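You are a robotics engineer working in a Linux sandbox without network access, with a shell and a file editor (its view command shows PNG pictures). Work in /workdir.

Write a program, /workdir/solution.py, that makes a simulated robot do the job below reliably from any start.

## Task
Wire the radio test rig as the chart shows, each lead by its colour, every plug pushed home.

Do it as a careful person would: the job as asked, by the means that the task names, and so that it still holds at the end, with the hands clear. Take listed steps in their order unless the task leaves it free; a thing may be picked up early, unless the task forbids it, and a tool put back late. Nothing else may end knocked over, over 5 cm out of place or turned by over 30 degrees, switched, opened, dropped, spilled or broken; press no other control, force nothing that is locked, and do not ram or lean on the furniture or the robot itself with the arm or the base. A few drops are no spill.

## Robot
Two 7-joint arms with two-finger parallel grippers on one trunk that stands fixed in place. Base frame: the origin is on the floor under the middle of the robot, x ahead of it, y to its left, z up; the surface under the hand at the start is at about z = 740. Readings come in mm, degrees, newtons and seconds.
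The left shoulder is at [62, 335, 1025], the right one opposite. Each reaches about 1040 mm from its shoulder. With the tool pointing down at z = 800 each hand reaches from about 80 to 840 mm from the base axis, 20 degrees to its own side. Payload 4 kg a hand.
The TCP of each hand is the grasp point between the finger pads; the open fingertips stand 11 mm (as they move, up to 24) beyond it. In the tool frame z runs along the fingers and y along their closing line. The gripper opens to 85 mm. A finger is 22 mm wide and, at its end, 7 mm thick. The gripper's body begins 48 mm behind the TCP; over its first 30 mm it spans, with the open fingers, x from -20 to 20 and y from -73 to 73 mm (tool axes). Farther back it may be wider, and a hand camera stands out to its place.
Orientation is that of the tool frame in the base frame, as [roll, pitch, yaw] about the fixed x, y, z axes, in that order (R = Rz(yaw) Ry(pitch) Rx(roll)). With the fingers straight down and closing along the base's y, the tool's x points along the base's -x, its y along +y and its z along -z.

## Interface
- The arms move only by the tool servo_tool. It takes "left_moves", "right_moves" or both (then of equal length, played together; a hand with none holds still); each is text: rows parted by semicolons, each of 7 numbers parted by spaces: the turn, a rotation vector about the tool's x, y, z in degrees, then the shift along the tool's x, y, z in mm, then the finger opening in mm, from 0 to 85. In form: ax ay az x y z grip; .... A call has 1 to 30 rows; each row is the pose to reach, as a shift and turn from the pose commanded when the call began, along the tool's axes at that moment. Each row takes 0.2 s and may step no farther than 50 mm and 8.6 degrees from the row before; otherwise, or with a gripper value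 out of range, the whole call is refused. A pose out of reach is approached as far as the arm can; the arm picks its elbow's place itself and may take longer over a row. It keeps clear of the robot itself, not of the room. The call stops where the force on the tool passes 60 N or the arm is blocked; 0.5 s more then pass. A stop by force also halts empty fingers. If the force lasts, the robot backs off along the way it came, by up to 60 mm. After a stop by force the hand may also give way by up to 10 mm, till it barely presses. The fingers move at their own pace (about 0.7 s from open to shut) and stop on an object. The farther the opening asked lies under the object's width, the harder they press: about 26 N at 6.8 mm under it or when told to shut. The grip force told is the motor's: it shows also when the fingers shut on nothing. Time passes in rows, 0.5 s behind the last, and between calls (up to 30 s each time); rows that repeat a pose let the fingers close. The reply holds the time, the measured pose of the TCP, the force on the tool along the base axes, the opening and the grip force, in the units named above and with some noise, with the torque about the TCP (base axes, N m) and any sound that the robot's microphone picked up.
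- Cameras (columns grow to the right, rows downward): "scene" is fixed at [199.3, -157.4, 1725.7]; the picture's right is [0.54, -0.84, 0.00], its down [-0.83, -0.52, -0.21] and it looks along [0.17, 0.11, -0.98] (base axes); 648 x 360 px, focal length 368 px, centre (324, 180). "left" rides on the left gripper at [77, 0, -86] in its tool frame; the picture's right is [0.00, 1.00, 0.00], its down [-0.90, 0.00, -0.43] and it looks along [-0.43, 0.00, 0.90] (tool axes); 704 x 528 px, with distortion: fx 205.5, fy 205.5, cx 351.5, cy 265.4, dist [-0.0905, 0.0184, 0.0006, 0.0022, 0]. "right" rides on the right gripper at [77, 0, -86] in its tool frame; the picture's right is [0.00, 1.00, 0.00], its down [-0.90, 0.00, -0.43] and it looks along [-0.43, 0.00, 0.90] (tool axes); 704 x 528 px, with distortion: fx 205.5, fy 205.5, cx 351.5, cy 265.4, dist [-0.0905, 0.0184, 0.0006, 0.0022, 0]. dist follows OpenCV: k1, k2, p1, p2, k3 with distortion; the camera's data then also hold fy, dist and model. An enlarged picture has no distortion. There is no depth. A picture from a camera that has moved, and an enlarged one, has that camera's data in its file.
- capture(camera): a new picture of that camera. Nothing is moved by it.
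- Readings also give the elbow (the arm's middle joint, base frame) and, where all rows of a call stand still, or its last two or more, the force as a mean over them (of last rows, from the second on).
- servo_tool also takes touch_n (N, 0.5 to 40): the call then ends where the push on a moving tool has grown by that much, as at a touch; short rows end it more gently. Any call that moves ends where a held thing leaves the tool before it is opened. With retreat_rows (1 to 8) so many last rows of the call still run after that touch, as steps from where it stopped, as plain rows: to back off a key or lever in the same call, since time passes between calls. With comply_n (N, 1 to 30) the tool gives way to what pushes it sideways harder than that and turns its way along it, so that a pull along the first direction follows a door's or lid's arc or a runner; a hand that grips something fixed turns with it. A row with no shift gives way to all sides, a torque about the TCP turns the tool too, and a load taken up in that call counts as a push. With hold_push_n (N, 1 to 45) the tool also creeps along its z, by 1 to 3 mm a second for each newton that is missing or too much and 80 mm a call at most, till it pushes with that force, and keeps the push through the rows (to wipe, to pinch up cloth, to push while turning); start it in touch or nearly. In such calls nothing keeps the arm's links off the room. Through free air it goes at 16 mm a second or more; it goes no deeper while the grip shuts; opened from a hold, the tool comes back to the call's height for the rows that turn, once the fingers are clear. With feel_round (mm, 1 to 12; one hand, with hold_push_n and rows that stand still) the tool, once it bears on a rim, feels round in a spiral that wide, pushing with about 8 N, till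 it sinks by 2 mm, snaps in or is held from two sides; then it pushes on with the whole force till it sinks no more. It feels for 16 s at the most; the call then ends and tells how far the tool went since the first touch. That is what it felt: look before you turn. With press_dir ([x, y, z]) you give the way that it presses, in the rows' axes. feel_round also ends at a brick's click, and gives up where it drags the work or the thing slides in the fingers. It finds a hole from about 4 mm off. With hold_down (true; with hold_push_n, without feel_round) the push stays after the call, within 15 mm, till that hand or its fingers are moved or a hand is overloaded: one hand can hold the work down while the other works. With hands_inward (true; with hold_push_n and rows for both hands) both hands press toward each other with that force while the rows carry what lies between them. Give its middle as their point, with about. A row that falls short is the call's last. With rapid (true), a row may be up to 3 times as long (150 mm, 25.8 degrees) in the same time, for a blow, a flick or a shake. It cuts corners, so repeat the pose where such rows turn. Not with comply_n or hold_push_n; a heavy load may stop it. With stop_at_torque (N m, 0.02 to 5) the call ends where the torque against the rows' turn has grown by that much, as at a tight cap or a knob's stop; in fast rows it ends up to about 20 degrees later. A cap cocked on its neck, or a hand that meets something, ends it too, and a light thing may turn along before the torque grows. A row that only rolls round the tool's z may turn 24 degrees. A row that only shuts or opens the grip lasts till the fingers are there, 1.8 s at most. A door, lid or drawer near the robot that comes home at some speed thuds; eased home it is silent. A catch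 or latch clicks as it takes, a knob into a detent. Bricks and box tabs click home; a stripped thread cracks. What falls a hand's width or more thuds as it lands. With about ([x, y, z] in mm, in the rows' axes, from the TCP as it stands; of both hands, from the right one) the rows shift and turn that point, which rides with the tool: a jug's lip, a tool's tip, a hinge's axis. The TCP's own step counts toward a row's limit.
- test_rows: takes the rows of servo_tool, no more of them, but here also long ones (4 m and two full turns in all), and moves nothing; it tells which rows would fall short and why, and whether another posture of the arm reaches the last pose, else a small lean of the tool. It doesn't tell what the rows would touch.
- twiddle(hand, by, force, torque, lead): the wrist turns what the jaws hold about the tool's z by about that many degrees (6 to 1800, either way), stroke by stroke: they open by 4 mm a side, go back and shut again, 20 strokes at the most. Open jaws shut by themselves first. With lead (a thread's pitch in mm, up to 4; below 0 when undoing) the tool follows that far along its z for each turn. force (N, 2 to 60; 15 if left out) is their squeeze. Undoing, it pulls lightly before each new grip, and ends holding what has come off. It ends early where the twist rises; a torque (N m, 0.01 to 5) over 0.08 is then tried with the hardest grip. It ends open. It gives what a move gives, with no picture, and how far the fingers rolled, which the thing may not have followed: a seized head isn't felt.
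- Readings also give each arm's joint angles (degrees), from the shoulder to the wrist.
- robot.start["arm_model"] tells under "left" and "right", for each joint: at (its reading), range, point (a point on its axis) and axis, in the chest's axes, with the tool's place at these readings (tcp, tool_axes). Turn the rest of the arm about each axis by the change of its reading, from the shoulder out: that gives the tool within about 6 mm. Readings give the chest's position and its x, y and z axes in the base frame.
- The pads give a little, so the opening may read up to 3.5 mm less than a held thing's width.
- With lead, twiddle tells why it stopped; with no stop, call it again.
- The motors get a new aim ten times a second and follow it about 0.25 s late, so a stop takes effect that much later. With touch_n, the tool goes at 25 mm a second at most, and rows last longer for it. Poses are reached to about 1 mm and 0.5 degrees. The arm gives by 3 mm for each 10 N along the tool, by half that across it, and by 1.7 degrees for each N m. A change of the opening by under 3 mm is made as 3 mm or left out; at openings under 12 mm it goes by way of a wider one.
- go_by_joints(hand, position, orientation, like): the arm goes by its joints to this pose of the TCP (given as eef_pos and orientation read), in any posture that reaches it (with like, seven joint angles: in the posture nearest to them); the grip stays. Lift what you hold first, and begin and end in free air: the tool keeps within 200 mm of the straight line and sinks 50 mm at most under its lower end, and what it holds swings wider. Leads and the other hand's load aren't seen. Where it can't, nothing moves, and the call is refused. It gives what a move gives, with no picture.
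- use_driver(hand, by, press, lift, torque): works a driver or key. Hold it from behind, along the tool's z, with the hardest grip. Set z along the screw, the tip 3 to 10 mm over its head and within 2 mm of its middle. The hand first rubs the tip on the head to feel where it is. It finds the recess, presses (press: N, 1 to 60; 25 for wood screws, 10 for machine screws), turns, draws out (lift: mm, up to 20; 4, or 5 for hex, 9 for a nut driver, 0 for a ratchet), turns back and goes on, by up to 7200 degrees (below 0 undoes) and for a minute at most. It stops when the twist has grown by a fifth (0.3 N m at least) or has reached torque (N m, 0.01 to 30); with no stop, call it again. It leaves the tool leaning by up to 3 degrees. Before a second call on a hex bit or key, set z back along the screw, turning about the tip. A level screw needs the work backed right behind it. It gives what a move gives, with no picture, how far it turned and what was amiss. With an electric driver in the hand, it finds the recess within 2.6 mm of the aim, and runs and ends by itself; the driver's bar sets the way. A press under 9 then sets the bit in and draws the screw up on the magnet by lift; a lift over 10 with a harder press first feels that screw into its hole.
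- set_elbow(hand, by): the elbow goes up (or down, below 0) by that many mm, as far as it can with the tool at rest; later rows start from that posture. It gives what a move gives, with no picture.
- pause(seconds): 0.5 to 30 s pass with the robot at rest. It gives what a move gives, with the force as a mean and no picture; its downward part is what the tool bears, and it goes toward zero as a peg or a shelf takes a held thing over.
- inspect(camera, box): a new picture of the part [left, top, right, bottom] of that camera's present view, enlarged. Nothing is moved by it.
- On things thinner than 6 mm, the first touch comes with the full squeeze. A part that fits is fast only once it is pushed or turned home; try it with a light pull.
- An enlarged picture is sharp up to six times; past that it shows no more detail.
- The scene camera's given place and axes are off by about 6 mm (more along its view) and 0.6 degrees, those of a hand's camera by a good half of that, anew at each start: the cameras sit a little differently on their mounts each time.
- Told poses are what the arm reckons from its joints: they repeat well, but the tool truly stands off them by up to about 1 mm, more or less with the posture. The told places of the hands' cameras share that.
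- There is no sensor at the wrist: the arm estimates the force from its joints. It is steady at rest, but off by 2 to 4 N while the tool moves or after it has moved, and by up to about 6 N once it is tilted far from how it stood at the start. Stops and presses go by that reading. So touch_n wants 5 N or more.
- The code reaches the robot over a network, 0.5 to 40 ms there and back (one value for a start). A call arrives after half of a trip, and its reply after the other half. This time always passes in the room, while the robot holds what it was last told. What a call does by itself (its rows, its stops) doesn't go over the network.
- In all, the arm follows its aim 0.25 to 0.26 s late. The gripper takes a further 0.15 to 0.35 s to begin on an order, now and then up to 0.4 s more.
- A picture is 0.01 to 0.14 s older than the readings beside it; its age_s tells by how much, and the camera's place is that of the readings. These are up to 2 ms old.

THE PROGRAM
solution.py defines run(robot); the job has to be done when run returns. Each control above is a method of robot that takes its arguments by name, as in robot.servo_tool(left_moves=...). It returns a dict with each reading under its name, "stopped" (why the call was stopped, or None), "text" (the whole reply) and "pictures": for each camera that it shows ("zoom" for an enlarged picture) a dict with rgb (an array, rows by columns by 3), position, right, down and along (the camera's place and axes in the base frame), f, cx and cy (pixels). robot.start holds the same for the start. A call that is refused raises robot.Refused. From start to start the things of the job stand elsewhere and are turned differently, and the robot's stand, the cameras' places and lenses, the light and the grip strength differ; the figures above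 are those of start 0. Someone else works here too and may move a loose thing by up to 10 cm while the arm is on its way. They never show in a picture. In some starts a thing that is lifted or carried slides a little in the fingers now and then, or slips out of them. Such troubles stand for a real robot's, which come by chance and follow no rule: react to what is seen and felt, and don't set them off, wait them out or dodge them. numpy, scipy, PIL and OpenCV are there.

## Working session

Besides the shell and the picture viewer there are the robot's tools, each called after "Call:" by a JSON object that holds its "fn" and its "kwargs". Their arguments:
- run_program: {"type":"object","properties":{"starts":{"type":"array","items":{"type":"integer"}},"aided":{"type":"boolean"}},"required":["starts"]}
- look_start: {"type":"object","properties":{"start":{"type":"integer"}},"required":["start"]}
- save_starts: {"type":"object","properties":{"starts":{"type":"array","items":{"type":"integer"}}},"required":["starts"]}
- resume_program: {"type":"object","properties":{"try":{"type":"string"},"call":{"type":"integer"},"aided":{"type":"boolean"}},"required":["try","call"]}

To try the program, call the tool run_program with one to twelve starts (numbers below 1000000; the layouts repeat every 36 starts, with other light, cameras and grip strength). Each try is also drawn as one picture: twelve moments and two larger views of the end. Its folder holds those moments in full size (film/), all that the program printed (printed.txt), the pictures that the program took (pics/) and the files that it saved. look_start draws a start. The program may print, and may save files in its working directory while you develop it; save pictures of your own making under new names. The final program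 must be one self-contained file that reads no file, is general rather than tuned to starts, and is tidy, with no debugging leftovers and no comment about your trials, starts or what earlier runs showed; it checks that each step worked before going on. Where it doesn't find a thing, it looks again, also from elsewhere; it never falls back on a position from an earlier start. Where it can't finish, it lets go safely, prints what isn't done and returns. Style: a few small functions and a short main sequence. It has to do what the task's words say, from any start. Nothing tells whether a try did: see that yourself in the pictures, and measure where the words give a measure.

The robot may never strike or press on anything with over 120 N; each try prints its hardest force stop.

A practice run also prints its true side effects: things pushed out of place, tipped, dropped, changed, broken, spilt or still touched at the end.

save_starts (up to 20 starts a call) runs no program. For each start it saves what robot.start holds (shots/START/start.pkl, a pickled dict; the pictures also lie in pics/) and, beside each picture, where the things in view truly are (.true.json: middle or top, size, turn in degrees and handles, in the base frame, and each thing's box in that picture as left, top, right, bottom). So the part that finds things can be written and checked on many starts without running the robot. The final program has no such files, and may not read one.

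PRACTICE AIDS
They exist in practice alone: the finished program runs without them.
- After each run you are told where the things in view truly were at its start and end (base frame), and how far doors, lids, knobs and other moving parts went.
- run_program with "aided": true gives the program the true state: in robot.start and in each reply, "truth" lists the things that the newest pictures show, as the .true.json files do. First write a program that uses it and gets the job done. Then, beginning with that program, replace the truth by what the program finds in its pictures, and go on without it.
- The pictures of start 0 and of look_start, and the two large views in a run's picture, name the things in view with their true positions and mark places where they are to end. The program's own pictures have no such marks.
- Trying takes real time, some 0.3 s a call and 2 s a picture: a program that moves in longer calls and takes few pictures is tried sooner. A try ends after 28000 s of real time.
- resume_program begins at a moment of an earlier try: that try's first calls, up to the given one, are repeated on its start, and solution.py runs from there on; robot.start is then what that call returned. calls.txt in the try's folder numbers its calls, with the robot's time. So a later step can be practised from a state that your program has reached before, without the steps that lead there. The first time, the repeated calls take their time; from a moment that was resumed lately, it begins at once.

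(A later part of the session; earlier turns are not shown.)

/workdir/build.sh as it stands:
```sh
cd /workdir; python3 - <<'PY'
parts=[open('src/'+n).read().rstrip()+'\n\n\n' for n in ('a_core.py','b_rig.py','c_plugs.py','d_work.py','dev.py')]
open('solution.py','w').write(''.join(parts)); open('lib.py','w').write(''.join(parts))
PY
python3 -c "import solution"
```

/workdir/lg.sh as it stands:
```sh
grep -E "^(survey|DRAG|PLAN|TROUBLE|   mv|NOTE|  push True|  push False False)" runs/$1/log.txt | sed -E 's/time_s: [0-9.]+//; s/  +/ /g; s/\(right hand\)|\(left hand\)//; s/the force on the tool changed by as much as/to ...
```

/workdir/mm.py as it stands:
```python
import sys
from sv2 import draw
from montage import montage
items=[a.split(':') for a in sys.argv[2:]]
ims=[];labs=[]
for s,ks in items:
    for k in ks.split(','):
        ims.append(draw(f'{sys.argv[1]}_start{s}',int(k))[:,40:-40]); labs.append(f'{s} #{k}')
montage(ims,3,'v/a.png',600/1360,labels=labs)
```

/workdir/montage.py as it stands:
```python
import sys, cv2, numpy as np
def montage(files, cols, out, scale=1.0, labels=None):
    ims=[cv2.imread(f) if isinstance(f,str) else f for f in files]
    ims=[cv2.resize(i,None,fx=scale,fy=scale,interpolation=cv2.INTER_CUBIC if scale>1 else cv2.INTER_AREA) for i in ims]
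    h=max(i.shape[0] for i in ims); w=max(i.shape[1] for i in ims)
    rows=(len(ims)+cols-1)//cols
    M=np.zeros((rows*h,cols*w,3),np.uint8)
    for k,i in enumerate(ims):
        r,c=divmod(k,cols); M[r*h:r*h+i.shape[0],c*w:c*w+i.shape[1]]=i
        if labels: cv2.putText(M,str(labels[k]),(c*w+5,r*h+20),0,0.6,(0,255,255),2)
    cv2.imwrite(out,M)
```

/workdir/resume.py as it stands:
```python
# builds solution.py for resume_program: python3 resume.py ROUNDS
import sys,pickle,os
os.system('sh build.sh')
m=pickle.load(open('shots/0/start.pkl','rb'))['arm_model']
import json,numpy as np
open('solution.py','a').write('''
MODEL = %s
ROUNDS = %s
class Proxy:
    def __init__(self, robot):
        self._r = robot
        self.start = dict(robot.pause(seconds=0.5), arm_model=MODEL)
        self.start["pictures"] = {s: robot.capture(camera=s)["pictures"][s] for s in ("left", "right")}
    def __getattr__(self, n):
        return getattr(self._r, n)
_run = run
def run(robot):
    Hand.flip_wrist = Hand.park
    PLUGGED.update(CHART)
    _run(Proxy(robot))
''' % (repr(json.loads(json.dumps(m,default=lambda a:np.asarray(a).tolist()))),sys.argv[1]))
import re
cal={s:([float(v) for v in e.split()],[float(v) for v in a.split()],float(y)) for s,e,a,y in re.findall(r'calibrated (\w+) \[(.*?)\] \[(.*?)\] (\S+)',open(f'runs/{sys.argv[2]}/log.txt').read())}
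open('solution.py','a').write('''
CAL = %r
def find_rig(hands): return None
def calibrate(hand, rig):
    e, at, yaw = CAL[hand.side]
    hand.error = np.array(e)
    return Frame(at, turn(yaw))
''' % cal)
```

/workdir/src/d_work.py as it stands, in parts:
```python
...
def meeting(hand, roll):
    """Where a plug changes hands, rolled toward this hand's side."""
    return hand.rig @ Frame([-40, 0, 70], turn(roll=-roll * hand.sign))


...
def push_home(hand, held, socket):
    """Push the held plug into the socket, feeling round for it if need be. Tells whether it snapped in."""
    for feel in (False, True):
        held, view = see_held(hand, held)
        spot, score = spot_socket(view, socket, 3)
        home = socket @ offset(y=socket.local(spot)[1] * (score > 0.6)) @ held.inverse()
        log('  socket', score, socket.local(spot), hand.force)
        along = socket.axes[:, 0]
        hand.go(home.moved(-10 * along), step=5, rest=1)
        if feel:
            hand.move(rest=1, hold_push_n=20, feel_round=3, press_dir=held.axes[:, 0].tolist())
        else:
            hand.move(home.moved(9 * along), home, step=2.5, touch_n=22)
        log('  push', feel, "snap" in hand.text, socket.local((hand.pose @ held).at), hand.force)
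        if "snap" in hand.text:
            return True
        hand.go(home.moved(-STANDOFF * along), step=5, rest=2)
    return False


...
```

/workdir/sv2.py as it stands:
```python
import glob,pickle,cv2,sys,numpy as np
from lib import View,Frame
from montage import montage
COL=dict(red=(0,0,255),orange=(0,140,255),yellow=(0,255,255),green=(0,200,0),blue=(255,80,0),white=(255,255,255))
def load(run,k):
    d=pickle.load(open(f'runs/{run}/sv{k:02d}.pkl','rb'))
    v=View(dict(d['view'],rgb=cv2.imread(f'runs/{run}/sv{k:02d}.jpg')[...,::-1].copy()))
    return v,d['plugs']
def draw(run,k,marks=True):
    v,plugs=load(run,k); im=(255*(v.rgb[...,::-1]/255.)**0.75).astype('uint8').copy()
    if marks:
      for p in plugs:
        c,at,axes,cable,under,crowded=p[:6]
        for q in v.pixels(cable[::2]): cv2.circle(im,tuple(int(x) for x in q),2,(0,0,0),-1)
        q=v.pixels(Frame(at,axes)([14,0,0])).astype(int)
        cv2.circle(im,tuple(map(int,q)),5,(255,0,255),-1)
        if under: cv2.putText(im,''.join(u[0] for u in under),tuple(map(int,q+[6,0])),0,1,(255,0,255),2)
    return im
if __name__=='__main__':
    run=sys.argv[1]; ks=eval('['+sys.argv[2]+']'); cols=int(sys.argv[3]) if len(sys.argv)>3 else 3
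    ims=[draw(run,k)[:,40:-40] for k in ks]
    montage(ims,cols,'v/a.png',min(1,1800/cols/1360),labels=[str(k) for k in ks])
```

Call:
{"fn": "run_program", "kwargs": {"starts": [10]}}

```text
start 10: the program ran to its end; ended at 211 s after 81 calls; force stops 0; side effects: none; picture: runs/028_start10/film.png
truly, at the start (base frame, mm): yellow lead middle [518.0, -75.0, 742.0]; yellow plug middle [618.0, -80.0, 744.0], turned -105.0 degrees; yellow plug middle [607.0, -121.0, 744.0], turned -105.0 degrees; blue lead middle [536.0, 182.0, 742.0]; blue plug middle [635.0, 193.0, 744.0], turned -96.0 degrees; blue plug middle [631.0, 152.0, 744.0], turned -96.0 degrees; white lead middle [512.0, -339.0, 742.0]; white plug middle [577.0, -263.0, 744.0], turned -53.0 degrees; white plug middle [603.0, -297.0, 744.0], turned -53.0 degrees; green lead middle [590.0, -35.0, 742.0]; green plug middle [680.0, -5.0, 744.0], turned -71.0 degrees; green plug middle [693.0, -44.0, 744.0], turned -71.0 degrees; red lead middle [585.0, 157.0, 742.0]; red plug middle [686.0, 160.0, 744.0], turned -102.0 degrees; red plug middle [677.0, 119.0, 744.0], turned -102.0 degrees; orange lead middle [555.0, -149.0, 742.0]
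truly, at the end (base frame, mm): yellow lead middle [518.0, -75.0, 742.0]; yellow plug middle [618.0, -80.0, 744.0], turned -105.0 degrees; yellow plug middle [607.0, -121.0, 744.0], turned -105.0 degrees; blue lead middle [536.0, 182.0, 742.0]; blue plug middle [635.0, 193.0, 744.0], turned -96.0 degrees; blue plug middle [631.0, 152.0, 744.0], turned -96.0 degrees; white lead middle [512.0, -339.0, 742.0]; white plug middle [577.0, -263.0, 744.0], turned -53.0 degrees; white plug middle [603.0, -297.0, 744.0], turned -53.0 degrees; green lead middle [590.0, -35.0, 742.0]; green plug middle [680.0, -5.0, 744.0], turned -71.0 degrees; green plug middle [693.0, -44.0, 744.0], turned -71.0 degrees; red lead middle [585.0, 157.0, 742.0]; red plug middle [686.0, 160.0, 744.0], turned -102.0 degrees; red plug middle [677.0, 119.0, 744.0], turned -102.0 degrees; orange lead middle [555.0, -149.0, 742.0]
465 -50 left True True 1 (array([ 399.,  439., 1249.]), array([ -16.,   59.,  -61.,  113., -149.,  -12.,  -48.])) (array([ 282., -246., 1372.]), array([ 22.,  34.,  18., 133.,  84., -52.,  77.]))
    True [ 80.  38.  57. 110. 142. -46.  -5.]
465 -50 right True True 0 (array([ 351.,  364., 1326.]), array([  -5.,   45.,  -44.,  126., -142.,   12.,  -64.])) (array([ 307., -239., 1353.]), array([ 22.,  38.,  20., 120., 100., -58.,  61.]))
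    True [  34.   39.  -28.   94. -148.  -51.  -76.]
465 -100 left True True 0 (array([ 409.,  387., 1253.]), array([  -8.,   58.,  -58.,  109., -148.,  -10.,  -54.])) (array([ 293., -289., 1373.]), array([ 11.,  34.,  16., 134.,  92., -54.,  80.]))
    True [ 77.  35.  59. 116. 140. -43.   4.]
465 -100 right True True 1 (array([ 355.,  315., 1325.]), array([   4.,   45.,  -41.,  121., -150.,   12.,  -62.])) (array([ 320., -226., 1339.]), array([ 23.,  41.,  34., 120., 102., -70.,  66.]))
    True [  40.   42.  -24.   84. -152.  -55.  -75.]
565 -100 left True True 1 (array([ 437.,  404., 1196.]), array([ -10.,   67.,  -63.,   90., -149.,  -26.,  -44.])) (array([ 326., -229., 1334.]), array([ 22.,  42.,  32., 115.,  96., -66.,  65.]))
    True [ 64.  43.  56. 100. 137. -52.   8.]
565 -100 right True True 2 (array([ 404.,  374., 1263.]), array([  -6.,   56.,  -52.,  105., -147.,   -6.,  -55.])) (array([ 357., -229., 1305.]), array([ 20.,  48.,  32., 101., 105., -74.,  53.]))
    True [  32.   51.  -30.   68. -147.  -63.  -66.]
715 -50 left False True 3 (array([ 417.,  125., 1112.]), array([  31.,   78.,  -29.,    1., -152., -100.,  -31.])) (array([ 382., -215., 1271.]), array([ 21.,  54.,  29.,  83., 100., -68.,  41.]))
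    True [ 48.  59.  53.  62. 136. -70.  -2.]
715 -50 right True True 1 (array([ 443.,  426., 1171.]), array([ -13.,   70.,  -64.,   76., -150.,  -32.,  -36.])) (array([ 419., -230., 1221.]), array([ 16.,  62.,  29.,  63., 106., -78.,  29.]))
    True [  23.   65.  -39.   41. -139.  -76.  -49.]
```

```bash
cd /workdir && sed -i 's/Frame(\[-40, 0, 70\], turn(roll=-roll/Frame([min(-40, 570 - hand.rig.at[0]), 0, 70], turn(roll=-roll/' src/d_work.py && grep -n "570" src/d_work.py && python3 resume.py 6 026_start32699
```

```text
316:    return hand.rig @ Frame([min(-40, 570 - hand.rig.at[0]), 0, 70], turn(roll=-roll * hand.sign))
```

Call:
{"fn": "resume_program", "kwargs": {"try": "026_start32699", "call": 472}}

```text
start 32699: the program ran to its end; ended at 747 s after 58 calls; force stops 0; side effects: none; picture: runs/029_start32699/film.png
truly, at the start (base frame, mm): yellow lead middle [254.0, -99.0, 742.0]; yellow plug middle [349.0, -66.0, 744.0], turned -83.0 degrees; yellow plug middle [354.0, -108.0, 745.0], turned -83.0 degrees; blue lead middle [241.0, 139.0, 742.0]; blue plug middle [338.0, 163.0, 744.0], turned -88.0 degrees; blue plug middle [339.0, 121.0, 744.0], turned -88.0 degrees; white lead middle [234.0, -226.0, 742.0]; white plug middle [334.0, -226.0, 744.0], turned -102.0 degrees; white plug middle [326.0, -267.0, 744.0], turned -102.0 degrees; green lead middle [329.0, 11.0, 742.0]; green plug middle [429.0, 20.0, 744.0], turned -97.0 degrees; green plug middle [424.0, -22.0, 744.0], turned -97.0 degrees; red lead middle [309.0, 117.0, 742.0]; red plug middle [409.0, 110.0, 744.0], turned -106.0 degrees; red plug middle [398.0, 70.0, 744.0], turned -106.0 degrees; orange lead middle [303.0, -140.0, 742.0]
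truly, at the end (base frame, mm): yellow lead middle [412.0, 18.0, 765.0]; yellow plug middle [458.0, 18.0, 767.0], turned -90.0 degrees; yellow plug middle [458.0, 125.0, 767.0], turned -90.0 degrees; blue lead middle [376.0, 74.0, 754.0]; blue plug middle [458.0, 180.0, 767.0], turned -90.0 degrees; blue plug middle [458.0, -9.0, 767.0], turned -90.0 degrees; white lead middle [377.0, -102.0, 755.0]; white plug middle [458.0, -170.0, 767.0], turned -90.0 degrees; white plug middle [458.0, -36.0, 767.0], turned -90.0 degrees; green lead middle [367.0, 4.0, 750.0]; green plug middle [458.0, 70.0, 767.0], turned -89.0 degrees; green plug middle [458.0, -64.0, 767.0], turned -90.0 degrees; red lead middle [387.0, -189.0, 761.0]; red plug middle [458.0, -280.0, 767.0], turned -90.0 degrees; red plug middle [458.0, -91.0, 767.0], turned -90.0 degrees; orange lead middle [409.0, -126.0, 761.0]
All twelve plugs are home.
```

```bash
cd /workdir; cut -c1-230 runs/029_start32699/log.txt | head -30; python3 - <<'PY'
import cv2,glob
from montage import montage
fs=sorted(glob.glob('runs/029_start32699/film/*'))
ims=[cv2.imread(f) for f in fs][2:11]
montage(ims,3,'v/a.png',560/ims[0].shape[1],labels=[f[-11:-4] for f in fs[2:11]])
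PY
```

```text
  seen red 0.46 [-149.  121.] 116 set()
survey 1
  order ('red',) 0
PLAN red BATTERY right 8 time_s: 669.5
  close 0.99 free 0.37 [-0.4  0.9  2.1] [-0.9 -3.8  2.2] flat 0.32 [ 0.4 -0.3  0. ] [ 0.   0.  -0.9] edge 0.59
OVER left right [-147.6  122.2  -21.1] [  0.    0.3 114.2]
  grip 2.4 [-1.7  0.9  0.7] [ 0.12 -0.14 -0.04]
  grip 12.0 [-0.6  0.2  2.4] [0.99 0.41 0.84]
  met True [-1.   1.1 -0.3] [ 402.   445.1 1242.1] [ -17.   60.  -63.  113. -139.  -13.  -58.] [ 283.  -241.1 1370.8] [ 23.  34.  20. 133.  85. -53.  76.]
   reposture left [ -60.   32.  -94.   99. -148.  -84.  -39.]
  held 0.45 [-1.9  0.5 -0.3] [-0.   1.3  0. ] w 12.0
  carried [ 0.6 -1.1  0.4] arch 196
  held 0.51 [ 0.1 -0.1  0.1] [-0.  -0.6 -0. ] w 12.0
  socket 0.91 [ 0.   -0.05  0.26] [-0.1 -1.   0.3]
  push False True [-0.08  0.25  0.16] [-2.2 -0.7  0.8]
survey 2
  final {'AILERON': 0.22, 'ELEVATOR': 0.42, 'RUDDER': 0.35}
  final {'1': 0.24, '2': 0.25, '3': 0.61, '4': 0.33, '5': 0.47, '6': 0.51}
  final {'THROTTLE': 0.28, 'GEAR': 0.31, 'BATTERY': 0.46}
  order () 0
```

View /workdir/v/a.png

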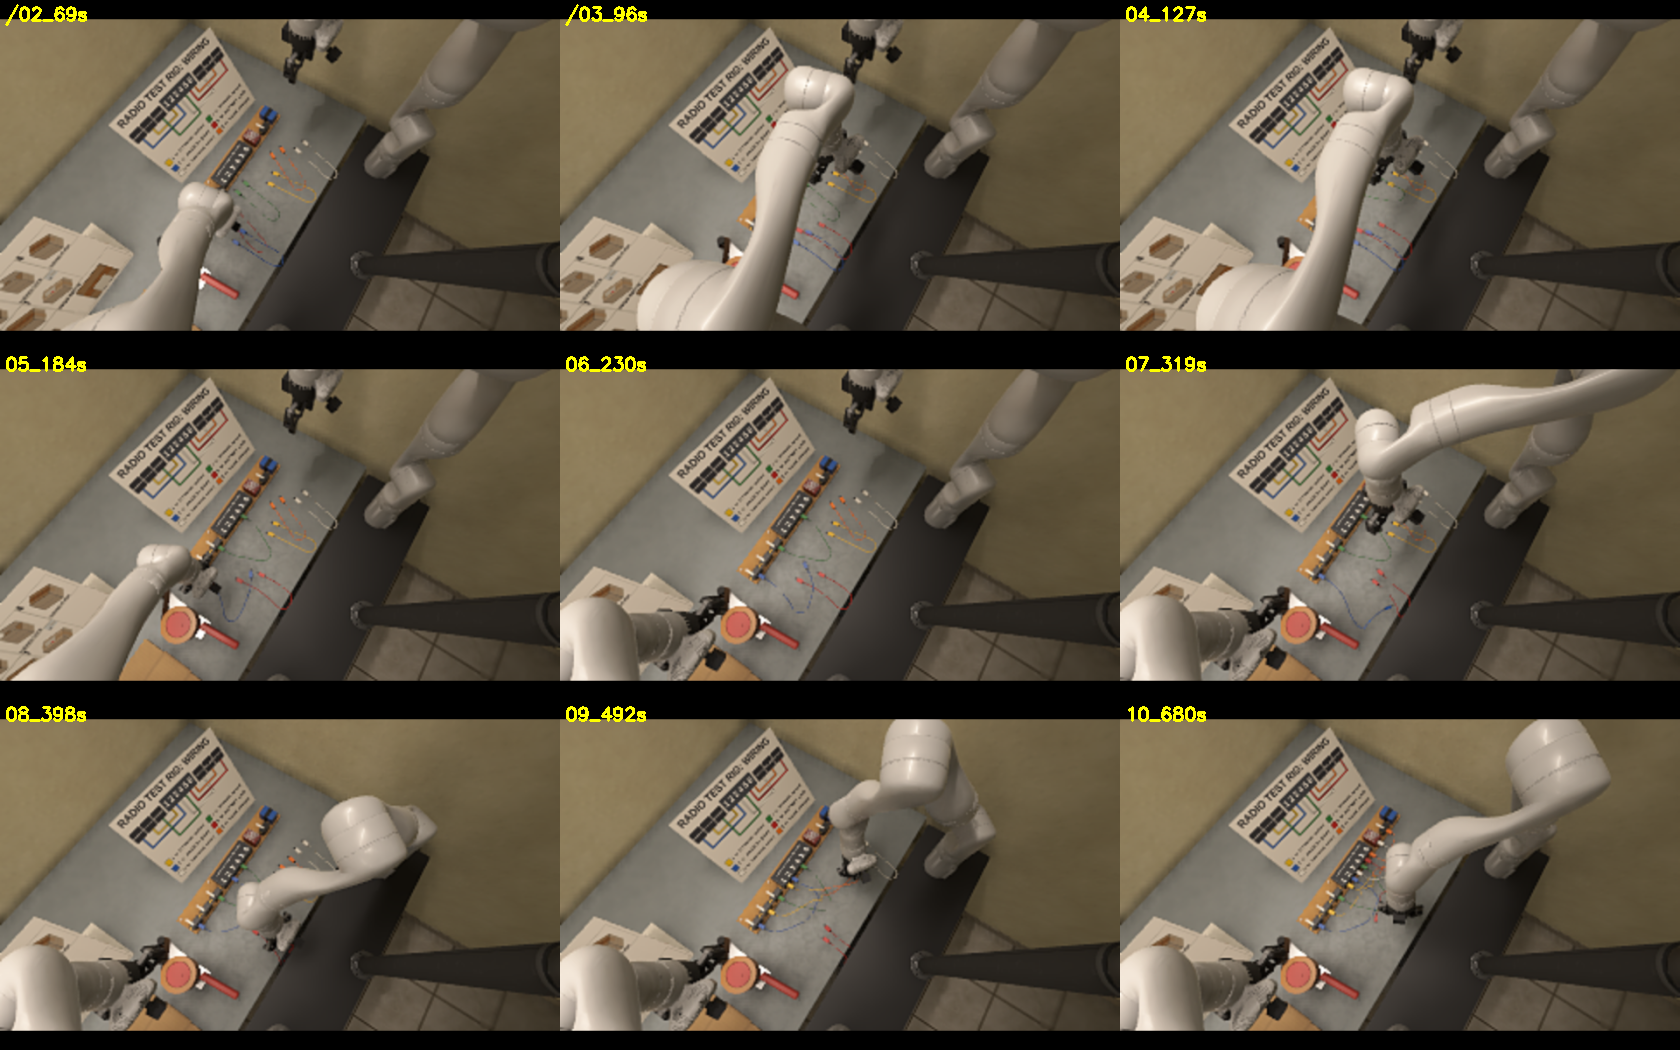

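```bash
cd /workdir && grep -E "^(DRAG|PLAN)" runs/026_start32400/log.txt | head -4 | cut -c1-120; sed -n '84,104p' runs/026_start32400/calls.txt | tr '\n' ';'; python3 resume.py 45 026_start32400
```

```text
PLAN orange 6 right 8 time_s: 54.6
DRAG yellow right 73 0 [-19. -51.] [-149.  -41.] [-144. -278.] time_s: 105.9
DRAG orange right 171 0 [-131.  -22.] [-201.  -82.] [-207. -263.] time_s: 133.2
PLAN green 4 right 8 time_s: 167.8
84 133.3 s inspect;85 133.3 s inspect;86 133.4 s inspect;87 137.8 s test_rows;88 139.8 s servo_tool;89 142.0 s servo_tool;90 143.5 s servo_tool;91 144.8 s servo_tool;92 148.8 s servo_tool;93 149.9 s servo_tool;94 151.4 s servo_tool;95 153.4 s servo_tool;96 153.4 s inspect;97 153.4 s inspect;98 153.5 s inspect;99 153.5 s inspect;100 160.1 s servo_tool;101 160.1 s inspect;102 160.2 s inspect;103 160.2 s inspect;104 160.3 s inspect;
```

Call:
{"fn": "resume_program", "kwargs": {"try": "026_start32400", "call": 86}}

```text
start 32400: the program ran to its end; ended at 674 s after 405 calls; force stops 0; side effects: none; picture: runs/030_start32400/film.png
truly, at the start (base frame, mm): yellow lead middle [389.0, -154.0, 742.0]; yellow plug middle [479.0, -112.0, 744.0], turned -77.0 degrees; yellow plug middle [489.0, -153.0, 744.0], turned -77.0 degrees; blue lead middle [341.0, 141.0, 742.0]; blue plug middle [440.0, 156.0, 744.0], turned -94.0 degrees; blue plug middle [438.0, 114.0, 744.0], turned -94.0 degrees; white lead middle [328.0, -333.0, 742.0]; white plug middle [424.0, -304.0, 744.0], turned -85.0 degrees; white plug middle [428.0, -346.0, 744.0], turned -85.0 degrees; green lead middle [331.0, -77.0, 742.0]; green plug middle [425.0, -51.0, 744.0], turned -80.0 degrees; green plug middle [432.0, -93.0, 744.0],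 turned -80.0 degrees; red lead middle [261.0, -80.0, 742.0]; red plug middle [360.0, -64.0, 744.0], turned -93.0 degrees; red plug middle [358.0, -106.0, 744.0], turned -93.0 degrees; orange lead middle [319.0, -182.0, 743.0]
truly, at the end (base frame, mm): yellow lead middle [424.0, 20.0, 755.0]; yellow plug middle [508.0, -32.0, 767.0], turned -90.0 degrees; yellow plug middle [508.0, 75.0, 767.0], turned -90.0 degrees; blue lead middle [439.0, 36.0, 754.0]; blue plug middle [508.0, -59.0, 767.0], turned -90.0 degrees; blue plug middle [508.0, 130.0, 767.0], turned -90.0 degrees; white lead middle [427.0, -153.0, 754.0]; white plug middle [508.0, -220.0, 767.0], turned -90.0 degrees; white plug middle [508.0, -86.0, 767.0], turned -90.0 degrees; green lead middle [416.0, -41.0, 754.0]; green plug middle [508.0, 20.0, 767.0], turned -90.0 degrees; green plug middle [508.0, -113.0, 767.0], turned -90.0 degrees; red lead middle [436.0, -235.0, 759.0]; red plug middle [508.0, -330.0, 767.0], turned -90.0 degrees; red plug middle [508.0, -141.0, 767.0], turned -90.0 degrees; orange lead middle [416.0, -229.0, 751.0]
All twelve plugs are home.
```

```bash
cd /workdir; sed -i 's/(survey|DRAG|PLAN/(survey|HAUL|OVER|PRESS|DRAG|PLAN/; s/DRAG (\[a-z\])\[a-z\]+ (\[lr\])\[a-z\]+ (\[0-9\]+) \[-0-9\]+\/DRAG \\1\\3/DRAG ([a-z])[a-z]+ ([0-9]+)\/DRAG \\1\\2/' lg.sh; sh lg.sh 030_start32400; grep -A3 HAUL runs/030_start32400/log.txt | cut -c1-150; python3 mm.py 030 32400:3,4,5,6,7,8
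```

```text
#1 #2 #3 HAUL orange mv short 26 F [ 1 0 -2] w 0.8 10 : touch [] !!left hand did not get to its place #4 o>GEA r8 #5 DRAG y0 [-86 2] #6 DRAG r0 [-104 101] #7 DRAG r0 [-133 80] #8 DRAG g0 [-141 104] #9 b>AIL r8 #10 b>2 r8 #11 y>1 r8 #12 y>ELE r8 #13 w>THR r2 #14 w>3 r8 #15 DRAG r0 [-159 57] #16 r>5 l8 mv short 6 F [-3 -1 -1] w 12.4 9 : touch w [] push False False [-6.44 -0.26 -0.19] mv short 12 F [-2 -1 -2] w 12.0 2 : it sank and bears again, or is held from two ['the left tool went since t push True False [-3.56 -0.15 0.86] !!did not go home #17 g>4 r8 #18 g>RUD r8 #19 r>5 r8 mv short 0 F [ 4 2 -3] w 12.0 8 : touch [] #20 r>BAT r8 #21 PRESS 5 right 8 #22 
HAUL orange
  pull left 0 [-230.  -35. -102.  122.] [2, -58] time_s: 154.5
  shut 0.8 [ 0.41 -1.78  2.  ]
   mv left 175.2 [416.  16. 772.] short 26 F [ 1.  0. -2.] w 0.8 10 (left hand): the force on the tool changed by as much as  [] [  21.   60.  -47.   
```

View /workdir/v/a.png

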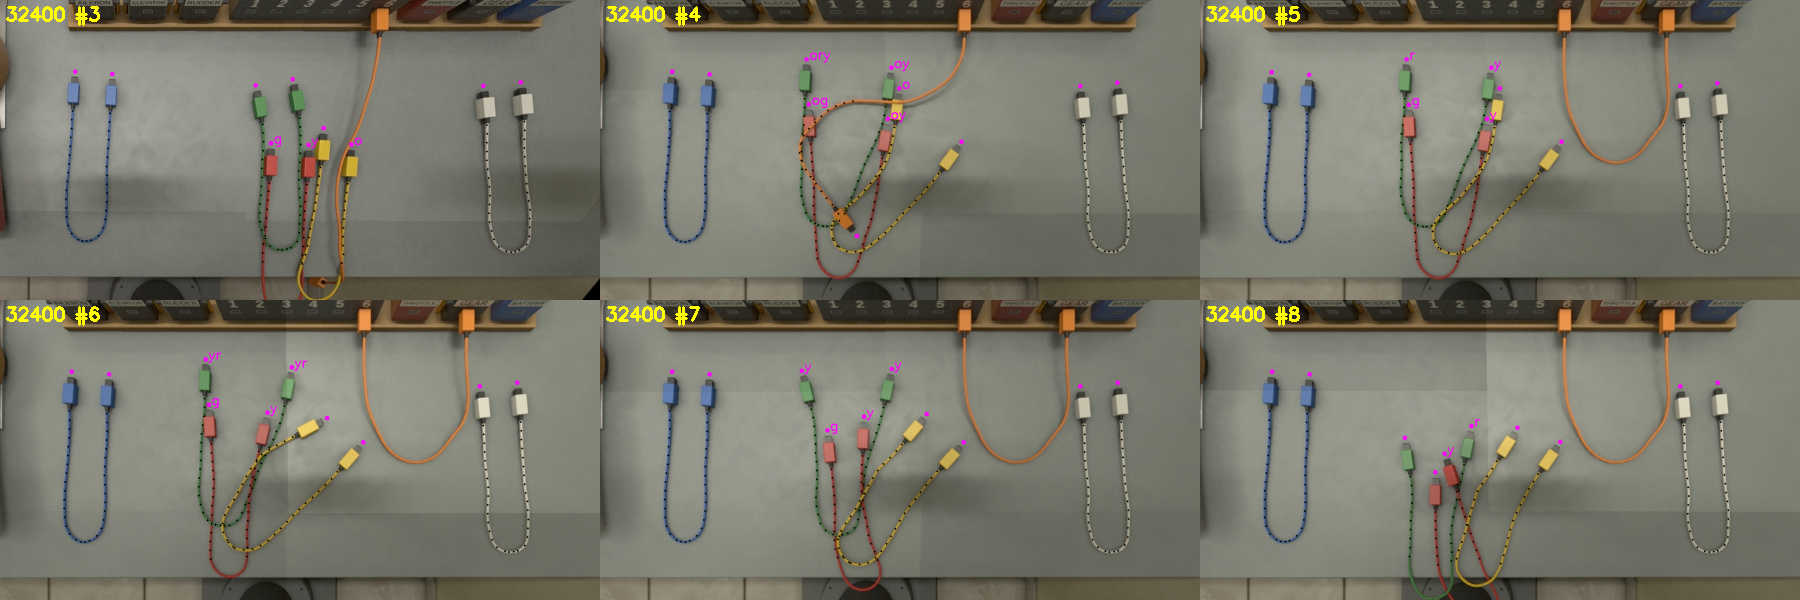

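```bash
cd /workdir && for r in 030_start32400 026_start32699 026_start32810 026_start32662; do echo == $r; awk '/^PLAN red 5/{p=1} /^survey/{p=0} p' runs/$r/log.txt | grep -v -E "seen|   mv" | cut -c1-170; done; grep -h "  grip" runs/02[06]*/log.txt | awk '{print $2}' | sort -n | uniq -c | tr '\n' ' '
```

```text
== 030_start32400
PLAN red 5 left 8 time_s: 180.4
  close 1.0 free 0.6 [-0.5 -0.6  3.4] [ 4.5 -4.9  0.4] flat 0.4 [ 1.4 -0.5  0. ] [ 0.   0.  -0.2] edge 0.45
  grip 12.4 [ 0.3 -1.1 -0.8] [ 0.03 -0.16 -0.58]
  held 0.47 [0.6 0.  0. ] [ 0.  -0.1  0. ] w 12.4
  carried [-0.7 -0.4 -0.1] arch 48
  held 0.5 [ 0.  -0.1  0. ] [ 0. -0.  0.] w 12.4
  socket 0.9 [-0.   -0.08 -0.13] [ 0.4 -0.5  0.7]
  push False False [-6.44 -0.26 -0.19] [-3.1 -0.6 -1. ]
  held 0.5 [0.1 0.  0.1] [ 0.  -0.5 -0. ] w 12.4
  socket 0.91 [ 0.   -0.02 -0.04] [ 0.6 -2.1 -1.4]
  push True False [-3.56 -0.15  0.86] [-2.4 -1.4 -2. ]
TROUBLE the plug did not go home
PLAN red 5 right 8 time_s: 588.5
  close 1.0 free 0.6 [-2.4  1.   7.4] [-3.  -2.5 -1.4] flat 0.33 [2.5 1.1 0. ] [ 0.   0.  -1.6] edge 0.46
  grip 12.0 [-0.7  0.2  3.3] [0.36 0.38 0.45]
  held 0.49 [-0.8 -0.5 -0.1] [0.  0.7 0. ] w 12.0
  carried [-1.5 -0.8  3.1] arch 1
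  held 0.51 [0.  0.1 0. ] [ 0.  -0.1 -0. ] w 12.0
  socket 0.92 [-0.   -0.32  0.11] [ 0.1 -1.5  3.3]
  push False True [-0.05 -0.15 -0.02] [ 4.   1.6 -2.6]
== 026_start32699
PLAN red 5 right 8 time_s: 627.4
  close 1.0 free 0.63 [ 0.3 -0.   0.3] [-11.8   0.6   0.5] flat 0.5 [0.5 0.  0. ] [0.  0.  0.2]
  grip 12.9 [ 1.1 -0.4  0.1] [0.11 0.56 0.17]
  held 0.45 [-0.2  0.2 -0. ] [ 0.   0.1 -0. ] w 12.9
  carried [ 0.4 -1.9 -1.4] arch 116
  held 0.48 [-0.2  0.  -0. ] [-0.   0.2  0. ] w 12.9
  socket 0.91 [0.   0.17 0.37] [ 0. -3. -1.]
  push False False [-6.16  0.26 -0.99] [-8.2 -1.   3.1]
  held 0.55 [0.2 0.2 0.5] [ 0.  -2.6  0. ] w 12.0
  socket 0.62 [0.   0.04 0.01] [ 1.1 -0.2  0.3]
  push True True [ 0.15 -0.01  0.34] [-0.1 -2.7 -0.6]
== 026_start32810
PLAN red 5 right 8 time_s: 407.4
  close 1.0 free 0.57 [-0.2  0.2 -0.1] [-0.5  0.4 -0.8] flat 0.57 [-0.2  0.2  0. ] [ 0.   0.  -0.9]
  grip 11.9 [ 0.9  1.3 -1.3] [ 0.2  -0.44 -0.06]
  held 0.49 [-0.3  0.8 -0.2] [0. 1. 0.] w 11.9
  carried [-0.4  0.  -0.8] arch 86
  held 0.51 [ 0.1 -0.  -0. ] [0.  0.1 0. ] w 11.9
  socket 0.93 [ 0.    0.13 -0.42] [1.2 2.  1.3]
  push False False [-6.96  1.2   1.46] [-1.8  0.6  0.9]
  held 0.48 [-1.7  0.1 -0.1] [-0.   0.6  0. ] w 11.9
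  socket 0.93 [-0.    0.22 -0.25] [ 0.7  1.7 -1.2]
  push True True [-1.12  0.49  1.77] [-0.1  1.7  0.4]
== 026_start32662
PLAN red 5 right 8 time_s: 323.9
  close 1.0 free 0.61 [ 0.1  1.1 -0.9] [ 0.4  0.6 -0.2] flat 0.57 [-0.4  0.9  0. ] [ 0.   0.  -0.2]
  grip 12.2 [-0.2 -1.2  0.5] [-0.01  0.16  0.69]
  held 0.48 [-0.7  0.   0.1] [ 0.  -0.3  0. ] w 12.2
  carried [-0.1 -0.2  0.5] arch 118
  held 0.49 [ 0.1 -0.1 -0. ] [-0.   0.2 -0. ] w 12.2
  socket 0.92 [-0.   -0.08  0.08] [ 0.  -0.4  1.8]
  push False True [0.6  0.18 0.3 ] [-2.4  0.1  3.2]
      2 8.7       6 8.8       9 9.1       5 9.2       3 9.3       1 9.7      35 11.9     138 12.0      49 12.1      60 12.2       1 12.3       3 12.5       3 12.8       1 12.9 
```

```bash
cd /workdir && sed -i 's/for feel in (False, True):/for feel in (False, True, True):/' src/d_work.py && cp -r src src_v6 && python3 resume.py 30 020_start21774
```

```text
(no output)
```

Call:
{"fn": "resume_program", "kwargs": {"try": "020_start21774", "call": 575}}

```text
start 21774: the program ran to its end; ended at 1152 s after 123 calls; force stops 0; side effects: none; picture: runs/031_start21774/film.png
truly, at the start (base frame, mm): yellow lead middle [337.0, -130.0, 742.0]; yellow plug middle [424.0, -81.0, 744.0], turned -73.0 degrees; yellow plug middle [437.0, -121.0, 744.0], turned -73.0 degrees; blue lead middle [280.0, 147.0, 742.0]; blue plug middle [378.0, 171.0, 744.0], turned -88.0 degrees; blue plug middle [379.0, 129.0, 744.0], turned -88.0 degrees; white lead middle [252.0, -221.0, 742.0]; white plug middle [351.0, -235.0, 744.0], turned -110.0 degrees; white plug middle [337.0, -274.0, 744.0], turned -110.0 degrees; green lead middle [317.0, -45.0, 742.0]; green plug middle [404.0, 6.0, 744.0], turned -71.0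 degrees; green plug middle [417.0, -34.0, 744.0], turned -71.0 degrees; red lead middle [253.0, 25.0, 742.0]; red plug middle [351.0, 42.0, 744.0], turned -92.0 degrees; red plug middle [350.0, 0.0, 744.0], turned -92.0 degrees; orange lead middle [240.0, -77.0, 743.0]
truly, at the end (base frame, mm): yellow lead middle [390.0, 49.0, 759.0]; yellow plug middle [458.0, 18.0, 767.0], turned -90.0 degrees; yellow plug middle [458.0, 125.0, 767.0], turned -90.0 degrees; blue lead middle [374.0, 86.0, 752.0]; blue plug middle [458.0, 180.0, 767.0], turned -90.0 degrees; blue plug middle [458.0, -9.0, 767.0], turned -90.0 degrees; white lead middle [376.0, -103.0, 754.0]; white plug middle [458.0, -170.0, 767.0], turned -90.0 degrees; white plug middle [458.0, -36.0, 767.0], turned -90.0 degrees; green lead middle [366.0, 3.0, 750.0]; green plug middle [458.0, 70.0, 767.0], turned -90.0 degrees; green plug middle [458.0, -63.0, 767.0], turned -90.0 degrees; red lead middle [390.0, -185.0, 756.0]; red plug middle [458.0, -280.0, 767.0], turned -90.0 degrees; red plug middle [458.0, -90.0, 767.0], turned -90.0 degrees; orange lead middle [370.0, -164.0, 758.0]
All twelve plugs are home.
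```

```bash
cd /workdir; sh lg.sh 031_start21774; grep -E "OVER|met|grip|held|elbow|close|TROUBLE|PLAN" runs/031_start21774/log.txt | cut -c1-130; sh build.sh;  python3 -c "
print([36*k+l for k,l in zip(range(1000,1012),[15,16,17,18,19,20,21,27,31,32,33,35])])"
```

```text
#1 o>6 r2 OVER left right [-131.4 -88.8 -20.3] #2 y>1 r8 mv short 6 F [-7 1 -0] w 12.0 9 : touch [] push False False [-5.99 0 -0.36] mv short 10 F [-4 1 0] w 12.0 2 : it sank and bears again, or is held from two ['the right tool went since th push True False [-3.23 0.1 0.23] mv short 12 F [-5 0 0] w 12.0 2 : it sank and bears again, or is held from two ['the right tool went since th push True True [ 0.8 -0.04 -0.06] #3 y>ELE r8 OVER left right [-162.6 -15.2 -20.9] #4 
PLAN orange 6 right 2 time_s: 975.6
  close 0.99 free 0.33 [2.2 0.9 2.4] [-1.9 -3.7  2. ] flat 0.27 [ 2.8 -0.3  0. ] [ 0.   0.  -0.8] edge 0.56
OVER left right [-131.4  -88.8  -20.3] [ 0.   0.5 43. ]
  grip 2.3 [ 1.2 -0.6 -0.4] [ 0.5  -0.19 -0.36]
  grip 12.0 [-1.9 -0.1  1.7] [ 0.11 -0.22 -0.15]
  met True [ 0.6 -0.8  1. ] [ 398.   437.  1252.1] [ -16.   58.  -61.  113. -149.  -12.  -48.] [ 285. -147. 1330.] [ 41.  43.  48.
  held 0.5 [ 0.7 -0.3 -0.2] [-0.   0.9  0. ] w 12.0
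  held 0.55 [0. 0. 0.] [-0. -0. -0.] w 12.0
PLAN yellow 1 right 8 time_s: 1034.3
  close 1.0 free 0.65 [-0.6 -0.6  2.5] [-7.3 -4.9 -1.5] flat 0.49 [0.3 0.4 0. ] [0.  0.  0.5] edge 0.52
  grip 12.5 [-3.9  0.3  0.2] [0.66 0.68 0.39]
  held 0.49 [ 0.4 -0.5 -0.1] [0.  0.4 0. ] w 12.5
  held 0.5 [0.1 0.1 0.1] [ 0.  -0.3 -0. ] w 12.5
  held 0.55 [-0.1  0.1 -0. ] [-0.   0.2  0. ] w 12.0
   mv right 1076.3 [438.  18. 790.] short 10 F [-4.  1.  0.] w 12.0 2 (right hand): it sank and bears again, or is held from two [
  held 0.56 [-0.  0.  0.] [ 0.  -0.1  0. ] w 12.0
   mv right 1082.8 [438.  18. 790.] short 12 F [-5.  0.  0.] w 12.0 2 (right hand): it sank and bears again, or is held from two [
PLAN yellow ELEVATOR right 8 time_s: 1087.1
  close 0.99 free 0.37 [-0.5  4.4  2.9] [-5.9 -3.   7.7] flat 0.28 [1.7 0.6 0. ] [ 0.   0.  -0.5] edge 0.62
OVER left right [-162.6  -15.2  -20.9] [0.  0.7 4.1]
  grip 2.3 [ 3.  -0.5  1.3] [ 0.7   0.14 -0.33]
  grip 12.0 [-2.9 -0.4  0.6] [ 0.16 -0.37 -0.59]
  met True [ 0.7 -2.   0.1] [ 397.1  434.8 1254. ] [ -16.   58.  -60.  113. -150.  -11.  -48.] [ 274.9 -153.1 1339.8] [ 41.  41.  
  held 0.49 [-0.5 -0.2 -0. ] [-0.   0.2  0. ] w 12.0
  held 0.55 [-1.  -0.1  0.1] [ 0.  -0.6 -0. ] w 12.0
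[36015, 36052, 36089, 36126, 36163, 36200, 36237, 36279, 36319, 36356, 36393, 36431]
```

```bash
cd /workdir && sed -i 's/hold_push_n=20/hold_push_n=25/' src/d_work.py && sh build.sh && cp src/d_work.py src_v6/
```

```text
(no output)
```

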